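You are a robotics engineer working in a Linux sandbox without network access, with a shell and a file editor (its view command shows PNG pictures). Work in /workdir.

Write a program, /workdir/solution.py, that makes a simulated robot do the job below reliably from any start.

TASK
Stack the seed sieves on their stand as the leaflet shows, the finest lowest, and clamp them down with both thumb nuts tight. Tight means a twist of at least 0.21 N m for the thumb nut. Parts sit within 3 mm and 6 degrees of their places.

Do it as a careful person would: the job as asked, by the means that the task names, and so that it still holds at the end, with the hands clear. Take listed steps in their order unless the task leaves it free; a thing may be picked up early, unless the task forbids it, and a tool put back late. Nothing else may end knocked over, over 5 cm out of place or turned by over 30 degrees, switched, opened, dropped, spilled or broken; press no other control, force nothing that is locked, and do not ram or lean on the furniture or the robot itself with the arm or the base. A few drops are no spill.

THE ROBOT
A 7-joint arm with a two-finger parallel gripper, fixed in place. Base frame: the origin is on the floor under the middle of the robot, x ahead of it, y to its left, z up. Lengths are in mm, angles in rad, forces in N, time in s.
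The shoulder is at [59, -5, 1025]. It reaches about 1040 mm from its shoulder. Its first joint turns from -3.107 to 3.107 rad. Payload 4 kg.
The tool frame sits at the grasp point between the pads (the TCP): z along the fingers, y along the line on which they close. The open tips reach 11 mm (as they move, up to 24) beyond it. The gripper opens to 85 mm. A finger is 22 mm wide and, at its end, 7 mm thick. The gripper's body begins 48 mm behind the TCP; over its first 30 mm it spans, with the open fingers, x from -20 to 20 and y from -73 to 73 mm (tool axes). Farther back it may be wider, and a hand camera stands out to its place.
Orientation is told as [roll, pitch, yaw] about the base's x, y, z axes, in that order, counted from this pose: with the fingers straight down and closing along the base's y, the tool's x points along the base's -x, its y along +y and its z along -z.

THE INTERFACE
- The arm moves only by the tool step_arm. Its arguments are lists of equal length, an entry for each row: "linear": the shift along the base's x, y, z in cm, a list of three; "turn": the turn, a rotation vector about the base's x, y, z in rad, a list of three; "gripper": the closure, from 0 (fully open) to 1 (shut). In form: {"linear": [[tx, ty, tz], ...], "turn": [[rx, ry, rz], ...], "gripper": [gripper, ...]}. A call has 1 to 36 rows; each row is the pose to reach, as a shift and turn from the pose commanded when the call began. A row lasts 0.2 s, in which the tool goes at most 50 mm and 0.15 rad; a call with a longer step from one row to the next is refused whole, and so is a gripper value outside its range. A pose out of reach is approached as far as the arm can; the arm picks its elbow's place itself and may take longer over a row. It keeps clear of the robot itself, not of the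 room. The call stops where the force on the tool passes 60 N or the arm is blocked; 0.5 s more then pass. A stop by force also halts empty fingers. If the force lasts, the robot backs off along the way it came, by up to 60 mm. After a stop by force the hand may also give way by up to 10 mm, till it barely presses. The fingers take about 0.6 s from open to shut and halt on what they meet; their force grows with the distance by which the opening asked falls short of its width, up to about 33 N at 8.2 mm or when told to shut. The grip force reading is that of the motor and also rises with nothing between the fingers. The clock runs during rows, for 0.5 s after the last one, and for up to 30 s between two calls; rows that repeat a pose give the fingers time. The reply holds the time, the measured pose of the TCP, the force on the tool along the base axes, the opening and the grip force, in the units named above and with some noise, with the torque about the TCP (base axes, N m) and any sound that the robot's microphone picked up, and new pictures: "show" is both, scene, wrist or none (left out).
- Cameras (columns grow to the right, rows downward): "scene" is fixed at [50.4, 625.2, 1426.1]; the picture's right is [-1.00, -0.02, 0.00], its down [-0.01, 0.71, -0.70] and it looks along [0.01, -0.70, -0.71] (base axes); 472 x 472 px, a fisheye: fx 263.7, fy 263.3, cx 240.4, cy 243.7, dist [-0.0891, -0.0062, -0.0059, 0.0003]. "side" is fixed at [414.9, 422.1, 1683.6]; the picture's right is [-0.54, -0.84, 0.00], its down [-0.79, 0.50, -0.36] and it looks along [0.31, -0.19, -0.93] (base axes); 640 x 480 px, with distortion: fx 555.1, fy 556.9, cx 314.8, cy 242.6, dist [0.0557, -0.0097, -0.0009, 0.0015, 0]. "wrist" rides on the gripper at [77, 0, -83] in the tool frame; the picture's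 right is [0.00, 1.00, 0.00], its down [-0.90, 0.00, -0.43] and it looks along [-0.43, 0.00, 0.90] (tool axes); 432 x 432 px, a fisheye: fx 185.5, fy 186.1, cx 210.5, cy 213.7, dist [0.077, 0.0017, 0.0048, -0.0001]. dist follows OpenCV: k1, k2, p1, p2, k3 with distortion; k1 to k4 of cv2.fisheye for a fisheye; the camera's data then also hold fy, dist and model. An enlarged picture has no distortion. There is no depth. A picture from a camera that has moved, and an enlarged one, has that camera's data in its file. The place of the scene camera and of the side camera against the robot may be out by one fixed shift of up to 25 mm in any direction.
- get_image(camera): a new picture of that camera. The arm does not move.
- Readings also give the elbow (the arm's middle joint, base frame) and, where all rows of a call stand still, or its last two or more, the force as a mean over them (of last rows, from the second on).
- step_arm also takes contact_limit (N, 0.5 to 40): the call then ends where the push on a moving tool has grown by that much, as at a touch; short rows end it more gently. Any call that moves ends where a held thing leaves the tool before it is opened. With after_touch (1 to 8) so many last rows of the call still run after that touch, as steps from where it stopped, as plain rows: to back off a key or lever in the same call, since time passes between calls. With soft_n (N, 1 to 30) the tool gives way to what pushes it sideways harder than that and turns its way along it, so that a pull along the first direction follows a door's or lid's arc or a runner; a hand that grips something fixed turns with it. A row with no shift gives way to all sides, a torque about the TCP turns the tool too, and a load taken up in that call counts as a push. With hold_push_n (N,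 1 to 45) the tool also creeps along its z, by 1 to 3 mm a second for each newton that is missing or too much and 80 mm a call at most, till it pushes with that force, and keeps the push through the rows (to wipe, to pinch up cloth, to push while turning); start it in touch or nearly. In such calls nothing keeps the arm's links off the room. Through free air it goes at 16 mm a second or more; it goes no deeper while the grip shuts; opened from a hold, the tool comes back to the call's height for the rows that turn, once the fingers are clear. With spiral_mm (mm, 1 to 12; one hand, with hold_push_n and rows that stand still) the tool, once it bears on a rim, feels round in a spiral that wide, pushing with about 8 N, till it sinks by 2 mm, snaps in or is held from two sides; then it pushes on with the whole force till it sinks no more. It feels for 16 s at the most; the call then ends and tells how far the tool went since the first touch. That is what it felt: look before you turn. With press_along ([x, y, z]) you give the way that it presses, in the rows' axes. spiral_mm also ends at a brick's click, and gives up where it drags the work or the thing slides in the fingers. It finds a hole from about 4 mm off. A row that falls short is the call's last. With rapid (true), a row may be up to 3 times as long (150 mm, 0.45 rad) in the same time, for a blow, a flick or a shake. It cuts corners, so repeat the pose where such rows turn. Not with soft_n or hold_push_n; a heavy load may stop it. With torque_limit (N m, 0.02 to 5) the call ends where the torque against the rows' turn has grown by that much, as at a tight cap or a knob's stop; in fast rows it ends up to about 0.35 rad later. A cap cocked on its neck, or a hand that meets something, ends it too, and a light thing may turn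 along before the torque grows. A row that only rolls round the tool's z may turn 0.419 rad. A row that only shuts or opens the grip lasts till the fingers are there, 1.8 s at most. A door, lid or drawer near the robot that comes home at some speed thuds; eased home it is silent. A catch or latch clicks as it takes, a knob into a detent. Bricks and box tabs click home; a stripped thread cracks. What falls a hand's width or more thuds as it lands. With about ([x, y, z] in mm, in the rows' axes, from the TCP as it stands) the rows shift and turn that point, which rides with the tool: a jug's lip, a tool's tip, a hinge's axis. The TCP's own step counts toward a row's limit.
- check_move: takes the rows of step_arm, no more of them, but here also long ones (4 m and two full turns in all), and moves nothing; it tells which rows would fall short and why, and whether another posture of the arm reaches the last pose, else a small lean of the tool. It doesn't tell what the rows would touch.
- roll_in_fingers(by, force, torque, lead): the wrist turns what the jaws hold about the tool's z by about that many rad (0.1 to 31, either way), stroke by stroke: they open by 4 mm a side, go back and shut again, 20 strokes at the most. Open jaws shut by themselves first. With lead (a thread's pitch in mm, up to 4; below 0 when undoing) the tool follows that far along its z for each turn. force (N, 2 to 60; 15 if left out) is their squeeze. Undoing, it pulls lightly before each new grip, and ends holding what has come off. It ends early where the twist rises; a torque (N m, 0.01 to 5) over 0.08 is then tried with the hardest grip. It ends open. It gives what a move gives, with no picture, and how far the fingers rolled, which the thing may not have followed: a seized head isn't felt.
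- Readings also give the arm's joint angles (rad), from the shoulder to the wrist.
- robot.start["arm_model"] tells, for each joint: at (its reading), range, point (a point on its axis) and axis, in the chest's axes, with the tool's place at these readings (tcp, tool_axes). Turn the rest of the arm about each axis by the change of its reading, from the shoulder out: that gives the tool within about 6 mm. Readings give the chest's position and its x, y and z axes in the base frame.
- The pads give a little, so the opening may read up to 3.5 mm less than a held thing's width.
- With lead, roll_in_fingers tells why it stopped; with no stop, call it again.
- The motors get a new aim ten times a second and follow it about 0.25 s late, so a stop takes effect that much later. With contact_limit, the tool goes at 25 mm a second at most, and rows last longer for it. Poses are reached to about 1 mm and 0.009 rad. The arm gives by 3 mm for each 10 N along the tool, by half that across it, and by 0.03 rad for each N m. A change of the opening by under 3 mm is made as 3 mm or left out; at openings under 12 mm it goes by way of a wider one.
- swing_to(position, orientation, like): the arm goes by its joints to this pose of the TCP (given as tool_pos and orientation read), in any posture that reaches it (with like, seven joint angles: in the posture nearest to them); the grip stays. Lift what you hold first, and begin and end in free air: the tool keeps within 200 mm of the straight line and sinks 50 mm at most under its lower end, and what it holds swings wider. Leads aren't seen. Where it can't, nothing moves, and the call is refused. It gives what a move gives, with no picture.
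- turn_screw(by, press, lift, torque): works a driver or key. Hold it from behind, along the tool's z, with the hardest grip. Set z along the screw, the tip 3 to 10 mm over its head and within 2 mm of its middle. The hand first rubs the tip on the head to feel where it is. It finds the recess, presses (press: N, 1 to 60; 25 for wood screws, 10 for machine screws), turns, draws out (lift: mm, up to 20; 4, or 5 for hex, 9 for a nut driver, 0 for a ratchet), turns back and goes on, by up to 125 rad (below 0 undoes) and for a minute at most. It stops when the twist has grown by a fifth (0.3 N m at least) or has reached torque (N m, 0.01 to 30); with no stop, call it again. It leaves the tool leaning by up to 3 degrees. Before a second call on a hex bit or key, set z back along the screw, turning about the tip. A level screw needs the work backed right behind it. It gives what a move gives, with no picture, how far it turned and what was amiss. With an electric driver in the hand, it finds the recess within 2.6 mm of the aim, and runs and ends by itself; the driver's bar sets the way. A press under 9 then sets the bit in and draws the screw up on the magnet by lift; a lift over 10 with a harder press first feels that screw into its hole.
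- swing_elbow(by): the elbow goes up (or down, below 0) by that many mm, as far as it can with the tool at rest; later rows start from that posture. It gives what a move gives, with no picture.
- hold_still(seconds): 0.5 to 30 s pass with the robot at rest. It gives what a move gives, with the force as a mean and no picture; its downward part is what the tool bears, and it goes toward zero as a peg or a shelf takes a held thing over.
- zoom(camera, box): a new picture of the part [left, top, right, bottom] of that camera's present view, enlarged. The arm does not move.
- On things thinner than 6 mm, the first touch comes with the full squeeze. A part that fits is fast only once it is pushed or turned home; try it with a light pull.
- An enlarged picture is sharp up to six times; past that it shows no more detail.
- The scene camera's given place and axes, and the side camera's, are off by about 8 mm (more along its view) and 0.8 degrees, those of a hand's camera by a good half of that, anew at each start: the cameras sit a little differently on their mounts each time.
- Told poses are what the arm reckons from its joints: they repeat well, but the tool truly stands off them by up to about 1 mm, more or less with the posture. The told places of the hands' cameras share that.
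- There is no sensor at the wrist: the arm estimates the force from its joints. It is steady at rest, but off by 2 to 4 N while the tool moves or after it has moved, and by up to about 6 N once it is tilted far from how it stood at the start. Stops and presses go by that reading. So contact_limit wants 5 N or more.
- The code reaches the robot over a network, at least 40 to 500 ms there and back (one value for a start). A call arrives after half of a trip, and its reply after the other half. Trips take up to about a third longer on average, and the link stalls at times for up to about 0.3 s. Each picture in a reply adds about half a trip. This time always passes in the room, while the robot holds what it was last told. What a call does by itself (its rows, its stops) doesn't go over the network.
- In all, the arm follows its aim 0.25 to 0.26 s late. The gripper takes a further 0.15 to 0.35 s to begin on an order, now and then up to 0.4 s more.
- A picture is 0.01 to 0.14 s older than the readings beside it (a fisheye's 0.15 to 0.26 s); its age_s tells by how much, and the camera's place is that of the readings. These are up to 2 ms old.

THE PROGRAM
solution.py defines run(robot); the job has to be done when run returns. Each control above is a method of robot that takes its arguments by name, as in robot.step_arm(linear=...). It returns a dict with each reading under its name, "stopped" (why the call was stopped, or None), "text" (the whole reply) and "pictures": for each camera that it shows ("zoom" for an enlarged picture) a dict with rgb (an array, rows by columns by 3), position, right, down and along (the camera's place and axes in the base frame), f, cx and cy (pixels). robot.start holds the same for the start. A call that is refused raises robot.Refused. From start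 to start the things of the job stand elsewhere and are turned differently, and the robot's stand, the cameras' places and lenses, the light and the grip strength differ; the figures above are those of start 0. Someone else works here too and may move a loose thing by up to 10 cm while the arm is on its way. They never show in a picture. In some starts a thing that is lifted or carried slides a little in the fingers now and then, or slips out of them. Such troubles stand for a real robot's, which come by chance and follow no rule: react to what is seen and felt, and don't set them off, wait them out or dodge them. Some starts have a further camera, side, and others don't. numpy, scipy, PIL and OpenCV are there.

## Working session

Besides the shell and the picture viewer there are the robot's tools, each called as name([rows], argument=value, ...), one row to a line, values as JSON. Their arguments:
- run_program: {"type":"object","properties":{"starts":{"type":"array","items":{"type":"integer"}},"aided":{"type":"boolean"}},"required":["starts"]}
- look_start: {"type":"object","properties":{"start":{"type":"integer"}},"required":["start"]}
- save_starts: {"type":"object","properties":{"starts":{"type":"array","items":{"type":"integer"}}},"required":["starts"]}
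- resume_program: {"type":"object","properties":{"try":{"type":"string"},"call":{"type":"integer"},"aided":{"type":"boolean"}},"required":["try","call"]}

Start 0 reads:
clock: 0.0
tool_pos: [432.0, 157.8, 1016.0]
orientation: [0.0, 0.0, 0.002]
ft_force: [0.0, 0.0, 0.0]
torque: [0.0, 0.0, 0.0]
grip_width: 85.2
grasp_force: 0.1
joint angles: [-0.101, 0.332, -0.674, 1.637, 0.215, 1.248, 2.527]
elbow: [192.1, -20.0, 1423.9]
chest position: [-0.1, 0.2, 1024.7]
chest axes: [[1.0, 0.0004, 0.0], [-0.0004, 1.0, 0.0], [0.0, 0.0, 1.0]]
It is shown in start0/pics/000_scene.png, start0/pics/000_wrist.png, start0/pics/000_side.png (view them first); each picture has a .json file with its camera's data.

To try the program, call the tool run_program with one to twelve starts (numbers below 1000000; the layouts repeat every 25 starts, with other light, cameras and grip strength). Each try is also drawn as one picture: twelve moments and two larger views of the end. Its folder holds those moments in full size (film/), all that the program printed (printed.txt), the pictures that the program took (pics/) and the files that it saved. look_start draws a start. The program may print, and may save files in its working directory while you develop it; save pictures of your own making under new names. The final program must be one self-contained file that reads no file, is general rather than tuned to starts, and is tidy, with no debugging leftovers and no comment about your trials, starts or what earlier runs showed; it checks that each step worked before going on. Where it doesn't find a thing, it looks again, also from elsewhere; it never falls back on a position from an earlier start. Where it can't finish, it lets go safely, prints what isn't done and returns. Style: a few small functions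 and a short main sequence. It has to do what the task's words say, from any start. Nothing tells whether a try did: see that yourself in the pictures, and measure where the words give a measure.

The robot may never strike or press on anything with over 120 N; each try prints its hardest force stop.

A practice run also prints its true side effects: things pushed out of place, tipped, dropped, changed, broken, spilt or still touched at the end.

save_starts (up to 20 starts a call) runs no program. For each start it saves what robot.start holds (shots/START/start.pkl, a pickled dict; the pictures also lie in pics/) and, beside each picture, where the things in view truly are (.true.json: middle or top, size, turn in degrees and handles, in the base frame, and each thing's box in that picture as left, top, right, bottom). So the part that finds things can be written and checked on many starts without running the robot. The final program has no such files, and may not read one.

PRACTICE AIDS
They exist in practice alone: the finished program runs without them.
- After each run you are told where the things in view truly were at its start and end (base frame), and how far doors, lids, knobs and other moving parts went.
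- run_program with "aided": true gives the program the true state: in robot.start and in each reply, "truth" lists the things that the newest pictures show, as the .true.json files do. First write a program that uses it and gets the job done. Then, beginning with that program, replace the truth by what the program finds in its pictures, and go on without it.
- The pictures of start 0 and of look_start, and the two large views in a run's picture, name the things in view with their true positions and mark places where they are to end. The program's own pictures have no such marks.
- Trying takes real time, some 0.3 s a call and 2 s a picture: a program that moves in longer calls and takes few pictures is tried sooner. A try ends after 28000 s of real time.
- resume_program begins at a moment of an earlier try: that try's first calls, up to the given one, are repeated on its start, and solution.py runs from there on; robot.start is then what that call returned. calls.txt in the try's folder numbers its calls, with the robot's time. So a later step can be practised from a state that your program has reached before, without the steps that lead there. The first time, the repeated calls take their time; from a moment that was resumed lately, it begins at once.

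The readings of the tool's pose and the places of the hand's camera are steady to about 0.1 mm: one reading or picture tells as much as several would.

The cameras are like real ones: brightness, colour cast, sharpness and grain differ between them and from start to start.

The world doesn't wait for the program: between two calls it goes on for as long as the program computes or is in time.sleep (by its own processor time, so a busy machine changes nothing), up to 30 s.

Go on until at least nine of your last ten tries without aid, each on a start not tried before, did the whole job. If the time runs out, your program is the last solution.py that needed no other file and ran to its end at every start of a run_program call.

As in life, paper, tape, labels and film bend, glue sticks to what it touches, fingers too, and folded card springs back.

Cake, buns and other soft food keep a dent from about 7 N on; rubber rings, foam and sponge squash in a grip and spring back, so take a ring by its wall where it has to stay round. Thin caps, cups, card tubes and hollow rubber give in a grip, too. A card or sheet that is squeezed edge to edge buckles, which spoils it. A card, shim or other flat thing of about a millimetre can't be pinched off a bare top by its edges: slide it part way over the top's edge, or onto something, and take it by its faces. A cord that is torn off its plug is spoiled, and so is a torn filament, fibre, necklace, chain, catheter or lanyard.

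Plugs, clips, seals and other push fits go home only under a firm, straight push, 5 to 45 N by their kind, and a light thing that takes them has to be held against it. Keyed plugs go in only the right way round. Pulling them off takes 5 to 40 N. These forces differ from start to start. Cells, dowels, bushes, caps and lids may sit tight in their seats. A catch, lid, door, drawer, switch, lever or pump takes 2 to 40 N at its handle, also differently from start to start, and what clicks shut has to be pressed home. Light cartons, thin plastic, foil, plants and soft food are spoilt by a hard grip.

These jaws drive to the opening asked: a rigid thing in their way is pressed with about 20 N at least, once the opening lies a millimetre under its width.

```bash
cd /workdir; ls -laR . | head -50; cat start0/pics/*.json; nproc; free -g; python3 -c "import cv2, numpy, scipy; print(cv2.__version__, numpy.__version__, scipy.__version__)"
```

```text
.:
total 16
drwxr-xr-x  4 agent agent 4096 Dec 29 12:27 .
drwxr-xr-x 22 root  root  4096 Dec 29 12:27 ..
drwxr-xr-x  2 agent agent 4096 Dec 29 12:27 pics
drwxr-xr-x  3 agent agent 4096 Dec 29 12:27 start0

./pics:
total 8
drwxr-xr-x 2 agent agent 4096 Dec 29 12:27 .
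drwxr-xr-x 4 agent agent 4096 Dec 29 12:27 ..

./start0:
total 12
drwxr-xr-x 3 agent agent 4096 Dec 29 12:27 .
drwxr-xr-x 4 agent agent 4096 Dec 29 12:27 ..
drwxr-xr-x 2 agent agent 4096 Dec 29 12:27 pics

./start0/pics:
total 1008
drwxr-xr-x 2 agent agent   4096 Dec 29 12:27 .
drwxr-xr-x 3 agent agent   4096 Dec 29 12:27 ..
-rw-r--r-- 1 agent agent    273 Jan  1  1970 000_scene.json
-rw-r--r-- 1 agent agent 336412 Jan  1  1970 000_scene.png
-rw-r--r-- 1 agent agent    274 Jan  1  1970 000_side.json
-rw-r--r-- 1 agent agent 439553 Jan  1  1970 000_side.png
-rw-r--r-- 1 agent agent    265 Jan  1  1970 000_wrist.json
-rw-r--r-- 1 agent agent 226552 Jan  1  1970 000_wrist.png
{"position": [50.4, 625.2, 1426.1], "right": [-0.9999, -0.0157, 0.0], "down": [-0.0112, 0.7141, -0.6999], "along": [0.011, -0.6998, -0.7142], "f": 263.7, "cx": 240.4, "cy": 243.7, "fy": 263.3, "dist": [-0.0891, -0.0062, -0.0059, 0.0003], "model": "fisheye", "age_s": 0.242}{"position": [414.9, 422.1, 1683.6], "right": [-0.5374, -0.8433, 0.0], "down": [-0.786, 0.5009, -0.3624], "along": [0.3056, -0.1947, -0.932], "f": 555.1, "cx": 314.8, "cy": 242.6, "fy": 556.9, "dist": [0.0557, -0.0097, -0.0009, 0.0015, 0], "model": "radial", "age_s": 0.074}{"position": [355.0, 157.6, 1099.6], "right": [0.0, 1.0, 0.0009], "down": [0.9022, -0.0004, 0.4312], "along": [0.4312, 0.0008, -0.9022], "f": 185.5, "cx": 210.5, "cy": 213.7, "fy": 186.1, "dist": [0.077, 0.0017, 0.0048, -0.0001], "model": "fisheye", "age_s": 0.182}2
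               total        used        free      shared  buff/cache   available
Mem:               3           0           3           0           0           3
Swap:              0           0           0
4.12.0 2.3.5 1.16.1
```

View /workdir/start0/pics/000_scene.png

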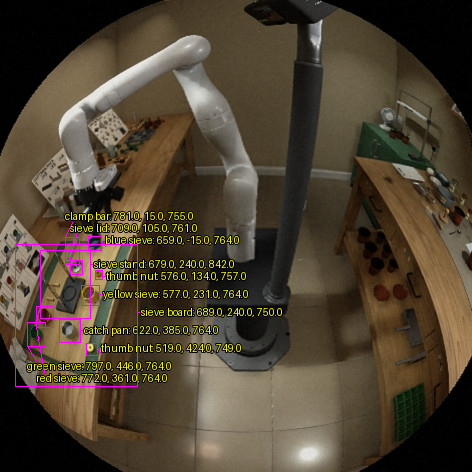

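View /workdir/start0/pics/000_wrist.png

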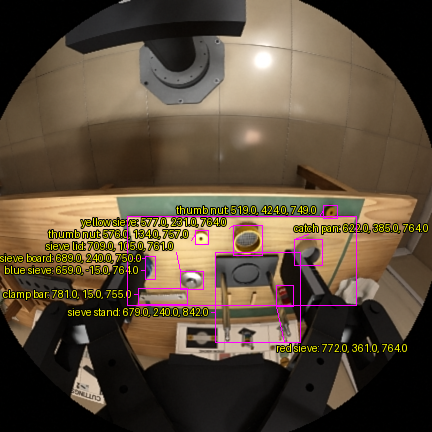

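View /workdir/start0/pics/000_side.png

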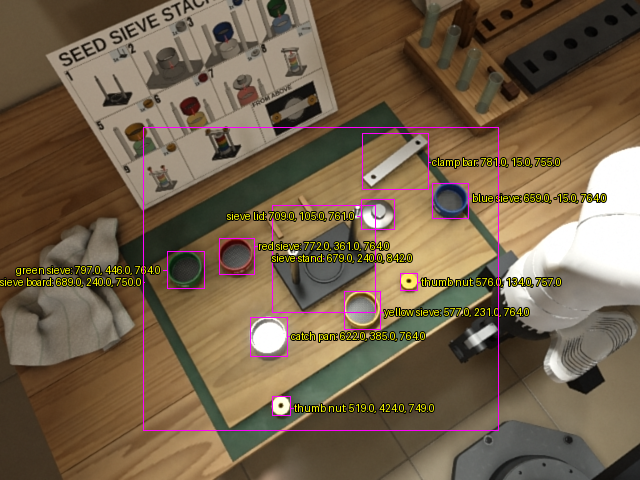

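save_starts(starts=[0,1,2,3,4,5,6,7,8,9,10,11,12])

```text
shots/0: start.pkl, pics/000_scene.true.json, pics/000_wrist.true.json, pics/000_side.true.json
shots/1: start.pkl, pics/000_scene.true.json, pics/000_wrist.true.json, pics/000_side.true.json
shots/2: start.pkl, pics/000_scene.true.json, pics/000_wrist.true.json, pics/000_side.true.json
shots/3: start.pkl, pics/000_scene.true.json, pics/000_wrist.true.json, pics/000_side.true.json
shots/4: start.pkl, pics/000_scene.true.json, pics/000_wrist.true.json, pics/000_side.true.json
shots/5: start.pkl, pics/000_scene.true.json, pics/000_wrist.true.json, pics/000_side.true.json
shots/6: start.pkl, pics/000_scene.true.json, pics/000_wrist.true.json, pics/000_side.true.json
shots/7: start.pkl, pics/000_scene.true.json, pics/000_wrist.true.json, pics/000_side.true.json
shots/8: start.pkl, pics/000_scene.true.json, pics/000_wrist.true.json, pics/000_side.true.json
shots/9: start.pkl, pics/000_scene.true.json, pics/000_wrist.true.json, pics/000_side.true.json
shots/10: start.pkl, pics/000_scene.true.json, pics/000_wrist.true.json, pics/000_side.true.json
shots/11: start.pkl, pics/000_scene.true.json, pics/000_wrist.true.json, pics/000_side.true.json
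shots/12: start.pkl, pics/000_scene.true.json, pics/000_wrist.true.json, pics/000_side.true.json
```

look_start(start=1)

```text
clock: 0.0
tool_pos: [446.7, 131.5, 1096.4]
orientation: [0.0, 0.0, 0.003]
ft_force: [0.0, 0.0, 0.0]
torque: [0.0, 0.0, 0.0]
grip_width: 85.3
grasp_force: 0.1
joint angles: [-0.361, 0.38, -1.019, 1.41, 0.321, 1.527, 2.505]
elbow: [197.9, -61.0, 1416.8]
chest position: [-0.2, -0.1, 1024.7]
chest axes: [[1.0, 0.0004, 0.0], [-0.0004, 1.0, 0.0], [0.0, 0.0, 1.0]]
pictures: runs/002_start1/pics/000_scene.png, runs/002_start1/pics/000_wrist.png, runs/002_start1/pics/000_side.png
```

```bash
cd /workdir; ls -R shots/0; cat shots/0/pics/000_side.true.json; echo; python3 -c "
import pickle
d=pickle.load(open('shots/0/start.pkl','rb'))
for k,v in d.items():
    if k=='pictures':
        for c,p in v.items(): print(c,{a:(b if a!='rgb' else b.shape) for a,b in p.items()})
    else: print(k,':',v)
"
```

```text
shots/0:
pics
start.pkl

shots/0/pics:
000_scene.json
000_scene.png
000_scene.true.json
000_side.json
000_side.png
000_side.true.json
000_wrist.json
000_wrist.png
000_wrist.true.json
{"time_s": 0.0, "things": [{"name": "sieve stand", "centre": [679.0, 240.0, 842.0], "size": [150.0, 100.0, 185.0], "yaw": -90.0, "tilt": 0, "foot_top_z": [749.0, 934.0], "box": [272, 205, 375, 312]}, {"name": "catch pan", "centre": [622.0, 385.0, 764.0], "size": [58.0, 58.0, 30.0], "yaw": -63.0, "tilt": 0, "foot_top_z": [749.0, 779.0], "box": [250, 317, 287, 356]}, {"name": "blue sieve", "centre": [659.0, -15.0, 764.0], "size": [58.0, 58.0, 30.0], "yaw": 154.0, "tilt": 0, "foot_top_z": [749.0, 779.0], "box": [432, 183, 468, 218]}, {"name": "green sieve", "centre": [797.0, 446.0, 764.0], "size": [58.0, 58.0, 30.0], "yaw": 29.0, "tilt": 0, "foot_top_z": [749.0, 779.0],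 "box": [167, 251, 204, 288]}, {"name": "yellow sieve", "centre": [577.0, 231.0, 764.0], "size": [58.0, 58.0, 30.0], "yaw": 178.0, "tilt": 0, "foot_top_z": [749.0, 779.0], "box": [344, 291, 380, 329]}, {"name": "red sieve", "centre": [772.0, 361.0, 764.0], "size": [58.0, 58.0, 30.0], "yaw": 96.0, "tilt": 0, "foot_top_z": [749.0, 779.0], "box": [219, 238, 254, 274]}, {"name": "sieve lid", "centre": [709.0, 105.0, 761.0], "size": [58.0, 58.0, 24.0], "yaw": -90.0, "tilt": 0, "foot_top_z": [749.0, 773.0], "box": [361, 199, 394, 229]}, {"name": "clamp bar", "centre": [781.0, 15.0, 755.0], "size": [144.0, 24.0, 12.0], "yaw": -82.0, "tilt": 0, "foot_top_z": [749.0, 761.0], "box": [362, 133, 428, 189]}, {"name": "thumb nut", "centre": [519.0, 424.0, 749.0], "size": [28.0, 28.0, 16.0], "yaw": -55.0, "tilt": 0, "foot_top_z": [741.0, 758.0], "box": [272, 396, 290, 415]}, {"name": "thumb nut", "centre": [576.0, 134.0, 757.0], "size": [28.0, 28.0, 16.0], "yaw": -136.0, "tilt": 0, "foot_top_z": [749.0, 765.0], "box": [400, 273, 417, 290]}, {"name": "sieve board", "centre": [689.0, 240.0, 750.0], "size": [540.0, 310.0, 18.0], "yaw": -90.0, "tilt": 0, "foot_top_z": [741.0, 759.0], "box": [143, 127, 498, 430]}]}
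stopped : None
text : clock: 0.0
tool_pos: [432.0, 157.8, 1016.0]
orientation: [0.0, 0.0, 0.002]
ft_force: [0.0, 0.0, 0.0]
torque: [0.0, 0.0, 0.0]
grip_width: 85.2
grasp_force: 0.1
joint angles: [-0.101, 0.332, -0.674, 1.637, 0.215, 1.248, 2.527]
elbow: [192.1, -20.0, 1423.9]
chest position: [-0.1, 0.2, 1024.7]
chest axes: [[1.0, 0.0004, 0.0], [-0.0004, 1.0, 0.0], [0.0, 0.0, 1.0]]
clock : 0.0
tool_pos : [432.0, 157.8, 1016.0]
orientation : [0.0, 0.0, 0.002]
ft_force : [0.0, 0.0, 0.0]
torque : [0.0, 0.0, 0.0]
grip_width : 85.2
grasp_force : 0.1
joint angles : [-0.101, 0.332, -0.674, 1.637, 0.215, 1.248, 2.527]
elbow : [192.1, -20.0, 1423.9]
chest position : [-0.1, 0.2, 1024.7]
chest axes : [[1.0, 0.0004, 0.0], [-0.0004, 1.0, 0.0], [0.0, 0.0, 1.0]]
scene {'position': array([  50.4,  625.2, 1426.1]), 'right': array([-0.9999, -0.0157,  0.    ]), 'down': array([-0.0112,  0.7141, -0.6999]), 'along': array([ 0.011 , -0.6998, -0.7142]), 'f': 263.7, 'cx': 240.4, 'cy': 243.7, 'fy': 263.3, 'dist': array([-0.0891, -0.0062, -0.0059,  0.0003]), 'model': 'fisheye', 'age_s': 0.242, 'rgb': (472, 472, 3)}
wrist {'position': array([ 355. ,  157.6, 1099.6]), 'right': array([0.e+00, 1.e+00, 9.e-04]), 'down': array([ 9.022e-01, -4.000e-04,  4.312e-01]), 'along': array([ 4.312e-01,  8.000e-04, -9.022e-01]), 'f': 185.5, 'cx': 210.5, 'cy': 213.7, 'fy': 186.1, 'dist': array([ 0.077 ,  0.0017,  0.0048, -0.0001]), 'model': 'fisheye', 'age_s': 0.182, 'rgb': (432, 432, 3)}
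side {'position': array([ 414.9,  422.1, 1683.6]), 'right': array([-0.5374, -0.8433,  0.    ]), 'down': array([-0.786 ,  0.5009, -0.3624]), 'along': array([ 0.3056, -0.1947, -0.932 ]), 'f': 555.1, 'cx': 314.8, 'cy': 242.6, 'fy': 556.9, 'dist': array([ 0.0557, -0.0097, -0.0009,  0.0015,  0.    ]), 'model': 'radial', 'age_s': 0.074, 'rgb': (480, 640, 3)}
arm_model : {'at': [-0.10071, 0.33144, -0.6737, 1.63729, 0.2152, 1.24808, 2.52724], 'range': [[-3.05433, 3.05433], [-2.19911, 2.19911], [-3.05433, 3.05433], [0.03491, 2.53073], [-3.05433, 3.05433], [-2.04204, 2.04204], [-3.05433, 3.05433]], 'point': [[60.0, 0.0, -128.4], [59.5, -5.3, 0.0], [126.9, -18.6, 198.9], [191.8, -20.1, 399.2], [350.0, 99.3, 334.5], [432.0, 157.4, 300.9], [432.0, 157.7, 133.5]], 'axis': [[0.0, 0.0, 1.0], [0.1006, 0.9949, 0.0], [-0.3238, 0.0327, -0.9456], [-0.5083, 0.8369, 0.203], [-0.7748, -0.5473, 0.3165], [-0.5768, 0.8169, 0.0004], [-0.0003, -0.0008, 1.0]], 'slides': [False, False, False, False, False, False, False], 'tcp': [432.0, 157.8, -8.6], 'tool_axes': [[-1.0, -0.0005, -0.0003], [-0.0005, 1.0, 0.0008], [0.0003, 0.0008, -1.0]]}
```

View /workdir/runs/002_start1/pics/000_side.png

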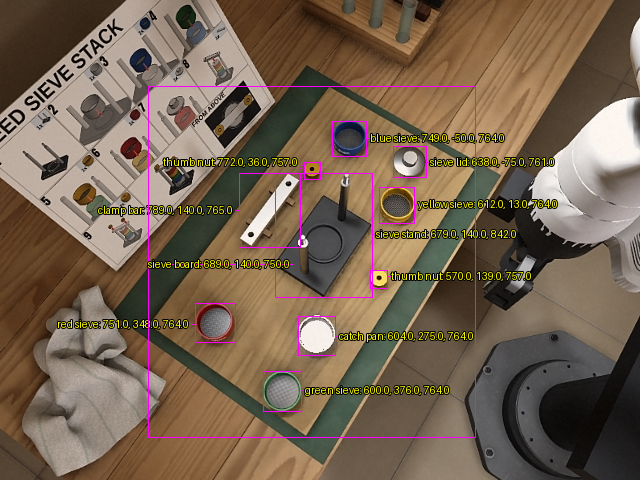

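save_starts(starts=[13,14,15,16,17,18,19,20,21,22,23,24])

```text
shots/13: start.pkl, pics/000_scene.true.json, pics/000_wrist.true.json, pics/000_side.true.json
shots/14: start.pkl, pics/000_scene.true.json, pics/000_wrist.true.json, pics/000_side.true.json
shots/15: start.pkl, pics/000_scene.true.json, pics/000_wrist.true.json, pics/000_side.true.json
shots/16: start.pkl, pics/000_scene.true.json, pics/000_wrist.true.json, pics/000_side.true.json
shots/17: start.pkl, pics/000_scene.true.json, pics/000_wrist.true.json, pics/000_side.true.json
shots/18: start.pkl, pics/000_scene.true.json, pics/000_wrist.true.json, pics/000_side.true.json
shots/19: start.pkl, pics/000_scene.true.json, pics/000_wrist.true.json, pics/000_side.true.json
shots/20: start.pkl, pics/000_scene.true.json, pics/000_wrist.true.json, pics/000_side.true.json
shots/21: start.pkl, pics/000_scene.true.json, pics/000_wrist.true.json, pics/000_side.true.json
shots/22: start.pkl, pics/000_scene.true.json, pics/000_wrist.true.json, pics/000_side.true.json
shots/23: start.pkl, pics/000_scene.true.json, pics/000_wrist.true.json, pics/000_side.true.json
shots/24: start.pkl, pics/000_scene.true.json, pics/000_wrist.true.json, pics/000_side.true.json
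```

```bash
cd /workdir; cat > tab.py <<'E'
import json,pickle,glob
for s in range(25):
    d=pickle.load(open(f'shots/{s}/start.pkl','rb'))
    T={}
    for f in glob.glob(f'shots/{s}/pics/*.true.json'):
        for t in json.load(open(f))['things']:
            T[(t['name'],tuple(t['centre']))]=t
    print('==',s,d['tool_pos'],d['orientation'],list(d['pictures']), d['chest position'])
    for k in sorted(T):
        t=T[k]; print('   ',t['name'].ljust(13),t['centre'],t['size'],t['yaw'],t['tilt'],t['foot_top_z'],{a:b for a,b in t.items() if a not in('name','centre','size','yaw','tilt','foot_top_z','box')} or '')
E
python3 tab.py | head -170
```

```text
== 0 [432.0, 157.8, 1016.0] [0.0, 0.0, 0.002] ['scene', 'wrist', 'side'] [-0.1, 0.2, 1024.7]
    blue sieve    [659.0, -15.0, 764.0] [58.0, 58.0, 30.0] 154.0 0 [749.0, 779.0] 
    catch pan     [622.0, 385.0, 764.0] [58.0, 58.0, 30.0] -63.0 0 [749.0, 779.0] 
    clamp bar     [781.0, 15.0, 755.0] [144.0, 24.0, 12.0] -82.0 0 [749.0, 761.0] 
    green sieve   [797.0, 446.0, 764.0] [58.0, 58.0, 30.0] 29.0 0 [749.0, 779.0] 
    red sieve     [772.0, 361.0, 764.0] [58.0, 58.0, 30.0] 96.0 0 [749.0, 779.0] 
    sieve board   [689.0, 240.0, 750.0] [540.0, 310.0, 18.0] -90.0 0 [741.0, 759.0] 
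    sieve lid     [709.0, 105.0, 761.0] [58.0, 58.0, 24.0] -90.0 0 [749.0, 773.0] 
    sieve stand   [679.0, 240.0, 842.0] [150.0, 100.0, 185.0] -90.0 0 [749.0, 934.0] 
    thumb nut     [519.0, 424.0, 749.0] [28.0, 28.0, 16.0] -55.0 0 [741.0, 758.0] 
    thumb nut     [576.0, 134.0, 757.0] [28.0, 28.0, 16.0] -136.0 0 [749.0, 765.0] 
    yellow sieve  [577.0, 231.0, 764.0] [58.0, 58.0, 30.0] 178.0 0 [749.0, 779.0] 
== 1 [446.7, 131.5, 1096.4] [0.0, 0.0, 0.003] ['scene', 'wrist', 'side'] [-0.2, -0.1, 1024.7]
    blue sieve    [749.0, -50.0, 764.0] [58.0, 58.0, 30.0] 170.0 0 [749.0, 779.0] 
    catch pan     [604.0, 275.0, 764.0] [58.0, 58.0, 30.0] -90.0 0 [749.0, 779.0] 
    clamp bar     [789.0, 140.0, 765.0] [144.0, 24.0, 12.0] -90.0 0 [759.0, 771.0] 
    green sieve   [600.0, 376.0, 764.0] [58.0, 58.0, 30.0] 27.0 0 [749.0, 779.0] 
    red sieve     [751.0, 348.0, 764.0] [58.0, 58.0, 30.0] -154.0 0 [749.0, 779.0] 
    sieve board   [689.0, 140.0, 750.0] [540.0, 310.0, 18.0] -90.0 0 [741.0, 759.0] 
    sieve lid     [638.0, -75.0, 761.0] [58.0, 58.0, 24.0] 135.0 0 [749.0, 773.0] 
    sieve stand   [679.0, 140.0, 842.0] [150.0, 100.0, 185.0] -90.0 0 [749.0, 934.0] 
    thumb nut     [570.0, 139.0, 757.0] [28.0, 28.0, 16.0] 93.0 0 [749.0, 765.0] 
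    thumb nut     [772.0, 36.0, 757.0] [28.0, 28.0, 16.0] -172.0 0 [749.0, 765.0] 
    yellow sieve  [612.0, 13.0, 764.0] [58.0, 58.0, 30.0] -179.0 0 [749.0, 779.0] 
== 2 [459.6, -8.4, 1079.3] [-0.001, 0.0, -0.002] ['scene', 'wrist', 'side'] [0.0, 0.0, 1024.7]
    blue sieve    [613.0, -94.0, 764.0] [58.0, 58.0, 30.0] 32.0 0 [749.0, 779.0] 
    catch pan     [528.0, 220.0, 764.0] [58.0, 58.0, 30.0] -84.0 0 [749.0, 779.0] 
    clamp bar     [777.0, 319.0, 755.0] [144.0, 24.0, 12.0] 112.0 0 [749.0, 761.0] 
    green sieve   [570.0, 370.0, 764.0] [58.0, 58.0, 30.0] 140.0 0 [749.0, 779.0] 
    red sieve     [639.0, 265.0, 764.0] [58.0, 58.0, 30.0] -159.0 0 [749.0, 779.0] 
    sieve board   [639.0, 140.0, 750.0] [540.0, 310.0, 18.0] -90.0 0 [741.0, 759.0] 
    sieve lid     [652.0, -5.0, 761.0] [58.0, 58.0, 24.0] 87.0 0 [749.0, 773.0] 
    sieve stand   [629.0, 140.0, 842.0] [150.0, 100.0, 185.0] -90.0 0 [749.0, 934.0] 
    thumb nut     [521.0, 158.0, 757.0] [28.0, 28.0, 16.0] -9.0 0 [749.0, 765.0] 
    thumb nut     [524.0, -90.0, 757.0] [28.0, 28.0, 16.0] -87.0 0 [749.0, 765.0] 
    yellow sieve  [554.0, 5.0, 764.0] [58.0, 58.0, 30.0] -90.0 0 [749.0, 779.0] 
== 3 [476.6, -117.5, 1056.6] [0.0, 0.0, 0.002] ['scene', 'wrist', 'side'] [0.1, -0.1, 1024.8]
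    blue sieve    [638.0, -105.0, 764.0] [58.0, 58.0, 30.0] -66.0 0 [749.0, 779.0] 
    catch pan     [554.0, 275.0, 764.0] [58.0, 58.0, 30.0] -90.0 0 [749.0, 779.0] 
    clamp bar     [763.0, 45.0, 760.0] [144.0, 24.0, 12.0] -104.0 26 [749.0, 771.0] 
    clear tube    [726.0, -275.0, 806.0] [25.0, 25.0, 125.0] -90.0 0 [744.0, 869.0] 
    clear tube    [786.0, -275.0, 806.0] [25.0, 25.0, 125.0] -90.0 0 [744.0, 869.0] 
    green sieve   [586.0, 420.0, 762.0] [58.0, 58.0, 30.0] 11.0 20 [736.0, 788.0] 
    red sieve     [715.0, 310.0, 764.0] [58.0, 58.0, 30.0] -178.0 0 [749.0, 779.0] 
    sieve board   [639.0, 140.0, 750.0] [540.0, 310.0, 18.0] -90.0 0 [741.0, 759.0] 
    sieve lid     [640.0, -6.0, 761.0] [58.0, 58.0, 24.0] 126.0 0 [749.0, 773.0] 
    sieve stand   [629.0, 140.0, 842.0] [150.0, 100.0, 185.0] -90.0 0 [749.0, 934.0] 
    thumb nut     [494.0, 404.0, 757.0] [28.0, 28.0, 16.0] -112.0 0 [749.0, 765.0] 
    thumb nut     [561.0, -100.0, 757.0] [28.0, 28.0, 16.0] 100.0 0 [749.0, 765.0] 
    walnut peg    [748.0, -335.0, 790.0] [20.0, 80.0, 20.0] -90.0 0 [780.0, 800.0] 
    yellow sieve  [532.0, 195.0, 764.0] [58.0, 58.0, 30.0] 178.0 0 [749.0, 779.0] 
== 4 [436.5, 144.6, 1025.5] [0.0, 0.0, 0.0] ['scene', 'wrist', 'side'] [0.1, 0.0, 1024.8]
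    blue sieve    [723.0, -59.0, 764.0] [58.0, 58.0, 30.0] 34.0 0 [749.0, 779.0] 
    catch pan     [611.0, 285.0, 764.0] [58.0, 58.0, 30.0] -177.0 0 [749.0, 779.0] 
    clamp bar     [761.0, 151.0, 763.0] [144.0, 24.0, 12.0] -62.0 7 [749.0, 777.0] 
    green sieve   [491.0, 98.0, 764.0] [58.0, 58.0, 30.0] -178.0 0 [749.0, 779.0] 
    red sieve     [719.0, 309.0, 764.0] [58.0, 58.0, 30.0] -114.0 0 [749.0, 779.0] 
    sieve board   [639.0, 140.0, 750.0] [540.0, 310.0, 18.0] -90.0 0 [741.0, 759.0] 
    sieve lid     [531.0, 240.0, 761.0] [58.0, 58.0, 24.0] 11.0 0 [749.0, 773.0] 
    sieve stand   [629.0, 140.0, 842.0] [150.0, 100.0, 185.0] -90.0 0 [749.0, 934.0] 
    thumb nut     [486.0, 370.0, 757.0] [28.0, 28.0, 16.0] -49.0 0 [749.0, 765.0] 
    thumb nut     [573.0, -73.0, 757.0] [28.0, 28.0, 16.0] -157.0 0 [749.0, 765.0] 
    yellow sieve  [571.0, -3.0, 764.0] [58.0, 58.0, 30.0] -157.0 0 [749.0, 779.0] 
== 5 [440.9, 131.4, 1098.9] [0.0, 0.0, 0.004] ['scene', 'wrist', 'side'] [0.1, -0.2, 1024.8]
    blue sieve    [630.0, -94.0, 764.0] [58.0, 58.0, 30.0] -123.0 0 [749.0, 779.0] 
    catch pan     [498.0, 276.0, 764.0] [58.0, 58.0, 30.0] -90.0 0 [749.0, 779.0] 
    clamp bar     [440.0, 59.0, 755.0] [144.0, 24.0, 12.0] -94.0 0 [749.0, 761.0] 
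    green sieve   [539.0, 408.0, 764.0] [58.0, 58.0, 30.0] 85.0 0 [749.0, 779.0] 
    red sieve     [611.0, 314.0, 764.0] [58.0, 58.0, 30.0] 4.0 0 [749.0, 779.0] 
    sieve board   [583.0, 141.0, 750.0] [540.0, 310.0, 18.0] -90.0 0 [741.0, 759.0] 
    sieve lid     [603.0, 6.0, 761.0] [58.0, 58.0, 24.0] -90.0 0 [749.0, 773.0] 
    sieve stand   [556.0, 115.0, 842.0] [150.0, 100.0, 185.0] 180.0 0 [749.0, 934.0] 
    thumb nut     [507.0, -51.0, 757.0] [28.0, 28.0, 16.0] -96.0 0 [749.0, 765.0] 
    thumb nut     [620.0, 404.0, 757.0] [28.0, 28.0, 16.0] 33.0 0 [749.0, 765.0] 
    yellow sieve  [498.0, 6.0, 764.0] [58.0, 58.0, 30.0] -90.0 0 [749.0, 779.0] 
== 6 [459.7, 11.1, 1112.4] [0.002, 0.0, 0.0] ['scene', 'wrist', 'side'] [0.1, 0.1, 1024.7]
    blue sieve    [681.0, -179.0, 764.0] [58.0, 58.0, 30.0] 90.0 0 [749.0, 779.0] 
    catch pan     [574.0, 136.0, 764.0] [58.0, 58.0, 30.0] 121.0 0 [749.0, 779.0] 
    clamp bar     [825.0, 74.0, 761.0] [144.0, 24.0, 12.0] -92.0 24 [749.0, 773.0] 
    green sieve   [707.0, 303.0, 764.0] [58.0, 58.0, 30.0] 85.0 0 [749.0, 779.0] 
    red sieve     [687.0, 187.0, 764.0] [58.0, 58.0, 30.0] -84.0 0 [749.0, 779.0] 
    sieve board   [689.0, 40.0, 750.0] [540.0, 310.0, 18.0] -90.0 0 [741.0, 759.0] 
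    sieve lid     [692.0, -101.0, 761.0] [58.0, 58.0, 24.0] 85.0 0 [749.0, 773.0] 
    sieve stand   [679.0, 40.0, 842.0] [150.0, 100.0, 185.0] -90.0 0 [749.0, 934.0] 
    thumb nut     [575.0, -17.0, 757.0] [28.0, 28.0, 16.0] -172.0 0 [749.0, 765.0] 
    thumb nut     [839.0, 180.0, 757.0] [28.0, 28.0, 16.0] 115.0 0 [749.0, 765.0] 
    yellow sieve  [581.0, -94.0, 764.0] [58.0, 58.0, 30.0] 57.0 0 [749.0, 779.0] 
== 7 [446.1, -110.8, 1050.0] [0.0, 0.0, 0.0] ['scene', 'wrist', 'side'] [-0.0, 0.2, 1024.7]
    blue sieve    [670.0, -181.0, 764.0] [58.0, 58.0, 30.0] 83.0 0 [749.0, 779.0] 
    catch pan     [490.0, 152.0, 764.0] [58.0, 58.0, 30.0] 162.0 0 [749.0, 779.0] 
    clamp bar     [689.0, 40.0, 765.0] [144.0, 24.0, 12.0] -90.0 0 [759.0, 771.0] 
    clear tube    [676.0, -375.0, 806.0] [25.0, 25.0, 125.0] -90.0 0 [744.0, 869.0] 
    green sieve   [737.0, 169.0, 764.0] [58.0, 58.0, 30.0] 107.0 0 [749.0, 779.0] 
    red sieve     [654.0, 229.0, 764.0] [58.0, 58.0, 30.0] 178.0 0 [749.0, 779.0] 
    sieve board   [589.0, 40.0, 750.0] [540.0, 310.0, 18.0] -90.0 0 [741.0, 759.0] 
    sieve lid     [609.0, -95.0, 761.0] [58.0, 58.0, 24.0] -90.0 0 [749.0, 773.0] 
    sieve stand   [561.0, 26.0, 842.0] [150.0, 100.0, 185.0] 156.0 0 [749.0, 934.0] 
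    thumb nut     [566.0, -179.0, 757.0] [28.0, 28.0, 16.0] 152.0 0 [749.0, 765.0] 
    thumb nut     [598.0, 318.0, 754.0] [28.0, 28.0, 16.0] -72.0 35 [738.0, 771.0] 
    yellow sieve  [495.0, -175.0, 764.0] [58.0, 58.0, 30.0] -108.0 0 [749.0, 779.0] 
== 8 [428.8, 165.9, 1055.6] [0.0, 0.0, 0.0] ['scene', 'wrist', 'side'] [-0.1, -0.0, 1024.7]
    blue sieve    [738.0, -194.0, 764.0] [58.0, 58.0, 30.0] -157.0 0 [749.0, 779.0] 
    catch pan     [654.0, 175.0, 764.0] [58.0, 58.0, 30.0] -90.0 0 [749.0, 779.0] 
    clamp bar     [872.0, 126.0, 762.0] [144.0, 24.0, 12.0] -111.0 5 [749.0, 774.0] 
    green sieve   [574.0, 253.0, 762.0] [58.0, 58.0, 30.0] 77.0 16 [738.0, 786.0] 
    red sieve     [737.0, 181.0, 764.0] [58.0, 58.0, 30.0] -54.0 0 [749.0, 779.0] 
    sieve lid     [759.0, -95.0, 761.0] [58.0, 58.0, 24.0] -90.0 0 [749.0, 773.0] 
    sieve stand   [729.0, 40.0, 842.0] [150.0, 100.0, 185.0] -90.0 0 [749.0, 934.0] 
    thumb nut     [662.0, -121.0, 757.0] [28.0, 28.0, 16.0] -72.0 0 [749.0, 765.0] 
    thumb nut     [740.0, 325.0, 749.0] [28.0, 28.0, 16.0] -111.0 0 [741.0, 757.0] 
    yellow sieve  [630.0, -44.0, 764.0] [58.0, 58.0, 30.0] -165.0 0 [749.0, 779.0] 
== 9 [439.7, 133.9, 1093.0] [0.0, 0.0, 0.002] ['scene', 'wrist', 'side'] [0.0, 0.0, 1024.9]
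    blue sieve    [547.0, -162.0, 764.0] [58.0, 58.0, 30.0] 131.0 0 [749.0, 779.0] 
    catch pan     [499.0, 225.0, 764.0] [58.0, 58.0, 30.0] -91.0 0 [749.0, 779.0] 
    clamp bar     [683.0, 88.0, 765.0] [144.0, 24.0, 12.0] -91.0 0 [759.0, 771.0] 
    green sieve   [458.0, 308.0, 764.0] [58.0, 58.0, 30.0] -38.0 0 [749.0, 779.0] 
    red sieve     [644.0, 263.0, 764.0] [58.0, 58.0, 30.0] -165.0 0 [749.0, 779.0] 
    sieve board   [583.0, 89.0, 750.0] [540.0, 310.0, 18.0] -91.0 0 [741.0, 759.0] 
    sieve lid     [601.0, -46.0, 761.0] [58.0, 58.0, 24.0] -91.0 0 [749.0, 773.0] 
    sieve stand   [573.0, 109.0, 842.0] [150.0, 100.0, 185.0] 165.0 0 [749.0, 934.0] 
    thumb nut     [432.0, 177.0, 757.0] [28.0, 28.0, 16.0] -143.0 0 [749.0, 765.0] 
    thumb nut     [663.0, -76.0, 757.0] [28.0, 28.0, 16.0] 165.0 0 [749.0, 765.0] 
    yellow sieve  [504.0, -74.0, 764.0] [58.0, 58.0, 30.0] -176.0 0 [749.0, 779.0] 
== 10 [321.3, 268.0, 1050.5] [0.001, -0.002, -0.002] ['scene', 'wrist', 'side'] [-0.1, -0.1, 1024.9]
    blue sieve    [746.0, -114.0, 764.0] [58.0, 58.0, 30.0] 144.0 0 [749.0, 779.0] 
    catch pan     [653.0, 309.0, 764.0] [58.0, 58.0, 30.0] 121.0 0 [749.0, 779.0] 
    clamp bar     [824.0, 84.0, 761.0] [144.0, 24.0, 12.0] -90.0 30 [749.0, 772.0] 
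    green sieve   [542.0, 130.0, 764.0] [58.0, 58.0, 30.0] 29.0 0 [749.0, 779.0] 
    red sieve     [753.0, 263.0, 764.0] [58.0, 58.0, 30.0] -10.0 0 [749.0, 779.0] 
    sieve lid     [739.0, 15.0, 761.0] [58.0, 58.0, 24.0] -159.0 0 [749.0, 773.0] 
    sieve stand   [679.0, 140.0, 842.0] [150.0, 100.0, 185.0] -90.0 0 [749.0, 934.0] 
    thumb nut     [579.0, 418.0, 754.0] [28.0, 28.0, 16.0] 144.0 30 [737.0, 771.0] 
    thumb nut     [759.0, 141.0, 757.0] [28.0, 28.0, 16.0] -9.0 0 [749.0, 765.0] 
    yellow sieve  [603.0, -75.0, 764.0] [58.0, 58.0, 30.0] 69.0 0 [749.0, 779.0] 
== 11 [447.7, -104.4, 1085.1] [0.0, 0.0, 0.0] ['scene', 'wrist', 'side'] [-0.1, 0.1, 1024.7]
    blue sieve    [639.0, 17.0, 764.0] [58.0, 58.0, 30.0] -21.0 0 [749.0, 779.0] 
    catch pan     [586.0, 373.0, 764.0] [58.0, 58.0, 30.0] 164.0 0 [749.0, 779.0] 
    clamp bar     [790.0, 236.0, 755.0] [144.0, 24.0, 12.0] -92.0 0 [749.0, 761.0] 
    clear tube    [726.0, -175.0, 806.0] [25.0, 25.0, 125.0] -90.0 0 [744.0, 869.0] 
    clear tube    [786.0, -175.0, 806.0] [25.0, 25.0, 125.0] -90.0 0 [744.0, 869.0] 
    green sieve   [660.0, 495.0, 764.0] [58.0, 58.0, 30.0] 164.0 0 [749.0, 779.0] 
    red sieve     [702.0, 405.0, 764.0] [58.0, 58.0, 30.0] -179.0 0 [749.0, 779.0] 
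    sieve lid     [670.0, 107.0, 761.0] [58.0, 58.0, 24.0] -90.0 0 [749.0, 773.0] 
    sieve stand   [641.0, 242.0, 842.0] [150.0, 100.0, 185.0] -90.0 0 [749.0, 934.0] 
    thumb nut     [487.0, 455.0, 753.0] [28.0, 28.0, 16.0] -16.0 26 [738.0, 768.0] 
    thumb nut     [569.0, 40.0, 757.0] [28.0, 28.0, 16.0] -150.0 0 [749.0, 765.0] 
    walnut peg    [748.0, -235.0, 790.0] [20.0, 80.0, 20.0] -90.0 0 [780.0, 800.0] 
    yellow sieve  [543.0, 272.0, 764.0] [58.0, 58.0, 30.0] -1.0 0 [749.0, 779.0] 
== 12 [532.7, -107.7, 1012.7] [0.0, 0.0, 0.0] ['scene', 'wrist', 'side'] [-0.0, 0.1, 1024.9]
    blue sieve    [706.0, -150.0, 764.0] [58.0, 58.0, 30.0] -64.0 0 [749.0, 779.0] 
    catch pan     [630.0, 293.0, 764.0] [58.0, 58.0, 30.0] -68.0 0 [749.0, 779.0] 
    clamp bar     [821.0, 51.0, 762.0] [144.0, 24.0, 12.0] 79.0 39 [749.0, 774.0] 
    clear tube    [776.0, -325.0, 806.0] [25.0, 25.0, 125.0] -90.0 0 [744.0, 869.0] 
    clear tube    [836.0, -325.0, 806.0] [25.0, 25.0, 125.0] -90.0 0 [744.0, 869.0] 
    green sieve   [519.0, 188.0, 761.0] [58.0, 58.0, 30.0] -123.0 13 [738.0, 785.0] 
    red sieve     [771.0, 283.0, 764.0] [58.0, 58.0, 30.0] 34.0 0 [749.0, 779.0] 
    sieve board   [689.0, 90.0, 750.0] [540.0, 310.0, 18.0] -90.0 0 [741.0, 759.0] 
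    sieve lid     [739.0, -52.0, 761.0] [58.0, 58.0, 24.0] -86.0 0 [749.0, 773.0] 
    sieve stand   [667.0, 112.0, 842.0] [150.0, 100.0, 185.0] -162.0 0 [749.0, 934.0] 
    thumb nut     [574.0, 367.0, 754.0] [28.0, 28.0, 16.0] 57.0 35 [737.0, 772.0] 
    thumb nut     [607.0, -157.0, 757.0] [28.0, 28.0, 16.0] -90.0 0 [749.0, 765.0] 
    walnut peg    [798.0, -385.0, 790.0] [20.0, 80.0, 20.0] -90.0 0 [780.0, 800.0] 
    yellow sieve  [606.0, -73.0, 764.0] [58.0, 58.0, 30.0] -118.0 0 [749.0, 779.0] 
== 13 [192.9, 409.3, 1014.5] [0.0, 0.0, 0.0] ['scene', 'wrist', 'side'] [0.0, 0.2, 1025.0]
    blue sieve    [740.0, 119.0, 764.0] [58.0, 58.0, 30.0] 38.0 0 [749.0, 779.0] 
    catch pan     [406.0, 310.0, 764.0] [58.0, 58.0, 30.0] 137.0 0 [749.0, 779.0] 
    clamp bar     [653.0, 338.0, 762.0] [144.0, 24.0, 12.0] 149.0 18 [747.0, 777.0] Traceback (most recent call last):
  File "/workdir/tab.py", line 10, in <module>
    t=T[k]; print('   ',t['name'].ljust(13),t['centre'],t['size'],t['yaw'],t['tilt'],t['foot_top_z'],{a:b for a,b in t.items() if a not in('name','centre','size','yaw','tilt','foot_top_z','box')} or '')
                                                        ~^^^^^^^^
KeyError: 'size'
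```

```bash
cd /workdir; python3 tab.py | tail -n +171 | grep -E "==|stand|board|bar|nut|lid"; python3 -c "
import pickle,numpy as np,cv2
ims=[]
for s in range(12):
    d=pickle.load(open(f'shots/{s}/start.pkl','rb'))
    ims.append(d['pictures']['side']['rgb'])
im=np.vstack([np.hstack(ims[i*3:i*3+3]) for i in range(4)])
cv2.imwrite('pics/m_side.png',im[...,::-1])
"
```

```text
Traceback (most recent call last):
  File "/workdir/tab.py", line 10, in <module>
    t=T[k]; print('   ',t['name'].ljust(13),t['centre'],t['size'],t['yaw'],t['tilt'],t['foot_top_z'],{a:b for a,b in t.items() if a not in('name','centre','size','yaw','tilt','foot_top_z','box')} or '')
                                                        ~^^^^^^^^
KeyError: 'size'
```

```bash
cd /workdir; cat > tab.py <<'E'
import json,pickle,glob,sys
for s in range(13,25):
    d=pickle.load(open(f'shots/{s}/start.pkl','rb'))
    T={}
    for f in glob.glob(f'shots/{s}/pics/*.true.json'):
        for t in json.load(open(f))['things']:
            T[(t['name'],tuple(t.get('centre',())))]=t
    print('==',s,d['tool_pos'],list(d['pictures']))
    for k in sorted(T):
        t=T[k]
        if 'size' not in t: print('   ',t); continue
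        if t['name'] in ('clear tube','walnut peg'): continue
        print('  ',t['name'].ljust(13),[int(v) for v in t['centre']],int(t['yaw']),t['tilt'] or '', t['size'] if 'board' in t['name'] else '')
E
python3 tab.py
```

```text
== 13 [192.9, 409.3, 1014.5] ['scene', 'wrist', 'side']
   blue sieve    [740, 119, 764] 38  
   catch pan     [406, 310, 764] 137  
   clamp bar     [653, 338, 762] 149 18 
    {'name': 'fleece', 'centre': [392.0, 640.0, 757.0], 'corners': [[354.0, 517.0, 741.0], [525.0, 602.0, 769.0], [456.0, 715.0, 742.0], [249.0, 685.0, 754.0]], 'top_z': 805.0, 'own_corners': [[494.0, 606.0, 741.0], [456.0, 715.0, 742.0], [306.0, 626.0, 741.0], [354.0, 517.0, 741.0]], 'lies_open': 0.28, 'box': [415, 231, 453, 277]}
   green sieve   [266, 327, 764] -135  
   red sieve     [425, 428, 764] 145  
   sieve lid     [611, 148, 761] -43  
   sieve stand   [539, 247, 842] -45  
   thumb nut     [504, 461, 757] -151  
   thumb nut     [661, 87, 757] -18  
   yellow sieve  [573, 75, 764] 59  
== 14 [374.7, 201.4, 1078.4] ['scene', 'wrist', 'side']
   blue sieve    [598, -38, 764] 33  
   catch pan     [646, 283, 764] 2  
   clamp bar     [820, 68, 762] -81 6 
   green sieve   [521, 408, 762] -119 14 
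   red sieve     [759, 317, 764] 158  
   sieve lid     [709, 5, 761] -90  
   sieve stand   [679, 140, 842] -90  
   thumb nut     [567, 178, 757] 48  
   thumb nut     [688, -90, 757] 133  
   yellow sieve  [577, 98, 764] -10  
== 15 [66.4, -370.3, 1084.8] ['scene', 'wrist', 'side']
   blue sieve    [94, -588, 764] 42  
   catch pan     [218, -381, 764] -173  
   clamp bar     [287, -665, 760] -146 25 
   green sieve   [87, -462, 764] -39  
   red sieve     [416, -418, 764] 22  
   sieve board   [233, -530, 750] -135  [540.0, 310.0, 18.0]
   sieve lid     [151, -639, 761] -135  
   sieve stand   [225, -523, 842] -135  
   thumb nut     [13, -597, 757] 131  
   thumb nut     [453, -538, 755] -84 48 
   yellow sieve  [39, -686, 764] 112  
== 16 [265.6, 375.4, 1022.0] ['scene', 'wrist', 'side']
   blue sieve    [704, 158, 764] -161  
   catch pan     [348, 349, 764] -178  
   clamp bar     [654, 422, 755] -29 14 
    {'name': 'fleece', 'centre': [392.0, 711.0, 757.0], 'corners': [[354.0, 588.0, 741.0], [525.0, 672.0, 769.0], [456.0, 785.0, 742.0], [249.0, 756.0, 754.0]], 'top_z': 805.0, 'own_corners': [[494.0, 677.0, 741.0], [456.0, 785.0, 742.0], [306.0, 697.0, 741.0], [354.0, 588.0, 741.0]], 'lies_open': 0.28}
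   green sieve   [323, 492, 763] -72 22 
   red sieve     [470, 450, 764] -46  
   sieve board   [539, 315, 750] -46  [540.0, 310.0, 18.0]
   sieve lid     [665, 248, 761] -150  
   sieve stand   [532, 308, 842] -46  
   thumb nut     [445, 541, 757] -4  
   thumb nut     [616, 105, 757] -143  
   yellow sieve  [518, 180, 764] -146  
== 17 [372.6, 269.4, 1095.0] ['scene', 'wrist', 'side']
   blue sieve    [667, -76, 764] 12  
   catch pan     [591, 336, 764] -3  
   clamp bar     [833, 93, 747] -89 180 
   green sieve   [497, 94, 764] 43  
   red sieve     [694, 332, 764] -180  
   sieve lid     [691, 10, 761] -80  
   sieve stand   [634, 139, 842] -89  
   thumb nut     [592, -103, 757] 11  
   thumb nut     [768, 266, 757] -133  
   yellow sieve  [535, -17, 764] 56  
== 18 [462.9, -9.7, 1097.8] ['scene', 'wrist', 'side']
   blue sieve    [680, -51, 764] 84  
   catch pan     [528, 357, 764] 7  
   clamp bar     [755, 212, 765] 110  
   green sieve   [514, 245, 764] -180  
   red sieve     [645, 326, 764] -131  
   sieve board   [639, 190, 750] -90  [540.0, 310.0, 18.0]
   sieve lid     [722, 46, 761] 135  
   sieve stand   [629, 190, 842] -90  
   thumb nut     [534, -64, 757] 93  
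   thumb nut     [550, 434, 757] -99  
   yellow sieve  [531, 12, 764] 165  
== 19 [434.9, 155.1, 1065.3] ['scene', 'wrist', 'side']
   blue sieve    [530, 86, 764] 94  
   catch pan     [562, 318, 764] -179  
   clamp bar     [787, 68, 755] 117  
   green sieve   [580, 437, 764] -6  
   red sieve     [691, 369, 764] 96  
   sieve board   [639, 190, 750] -90  [540.0, 310.0, 18.0]
   sieve lid     [659, 55, 761] -90  
   sieve stand   [629, 190, 842] -90  
   thumb nut     [486, 375, 757] 90  
   thumb nut     [603, -4, 757] -9  
   yellow sieve  [531, 178, 764] -91  
== 20 [336.1, -313.8, 1049.5] ['scene', 'wrist', 'side']
   blue sieve    [507, -184, 764] 101  
   catch pan     [570, 160, 764] 170  
   clamp bar     [753, -13, 755] -76  
   green sieve   [487, 296, 764] 124  
   red sieve     [662, 175, 764] -60  
   sieve lid     [652, -65, 761] -51  
   sieve stand   [495, 19, 842] -161  
   thumb nut     [587, -166, 757] -131  
   thumb nut     [689, 250, 757] -113  
   yellow sieve  [517, -95, 764] -90  
== 21 [495.1, 96.9, 1028.7] ['scene', 'wrist', 'side']
   blue sieve    [683, -100, 764] 163  
   catch pan     [652, 297, 764] 62  
   clamp bar     [818, 187, 763] 17 22 
   green sieve   [521, 293, 762] 107 14 
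   red sieve     [746, 267, 764] -9  
   sieve board   [689, 140, 750] -90  [540.0, 310.0, 18.0]
   sieve lid     [748, 9, 761] -39  
   sieve stand   [679, 140, 842] -90  
   thumb nut     [572, 180, 757] 55  
   thumb nut     [595, -61, 757] 115  
   yellow sieve  [663, -17, 764] -176  
== 22 [434.6, -149.9, 1101.5] ['scene', 'wrist', 'side']
   blue sieve    [745, -188, 764] -90  
   catch pan     [600, 172, 764] -90  
   clamp bar     [861, 131, 747] -83  
   green sieve   [538, 315, 762] 106 19 
   red sieve     [586, 10, 764] -149  
   sieve lid     [655, -208, 761] 179  
   sieve stand   [729, -53, 842] 168  
   thumb nut     [549, 234, 757] -41  
   thumb nut     [579, 90, 757] -137  
   yellow sieve  [577, -107, 764] 159  
== 23 [259.3, 379.9, 1017.6] ['scene', 'wrist', 'side']
   blue sieve    [648, -33, 764] 1  
   catch pan     [527, 239, 764] -15  
   clamp bar     [762, 167, 764] 29 16 
   green sieve   [545, 415, 764] -23  
   red sieve     [684, 335, 764] -90  
   sieve lid     [677, 65, 761] 85  
   sieve stand   [629, 190, 842] -90  
   thumb nut     [486, 337, 757] 122  
   thumb nut     [536, -12, 757] 176  
   yellow sieve  [554, 55, 764] -90  
== 24 [459.8, 9.1, 1101.1] ['scene', 'wrist', 'side']
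   blue sieve    [531, 9, 764] -104  
   catch pan     [526, 392, 764] 131  
   clamp bar     [789, 248, 755] -98  
   green sieve   [635, 489, 764] -38  
   red sieve     [684, 385, 764] -90  
   sieve lid     [659, 105, 761] -90  
   sieve stand   [616, 248, 842] 24  
   thumb nut     [475, 508, 755] -6 54 
   thumb nut     [607, 27, 757] 146  
   yellow sieve  [554, 105, 764] -90  
```

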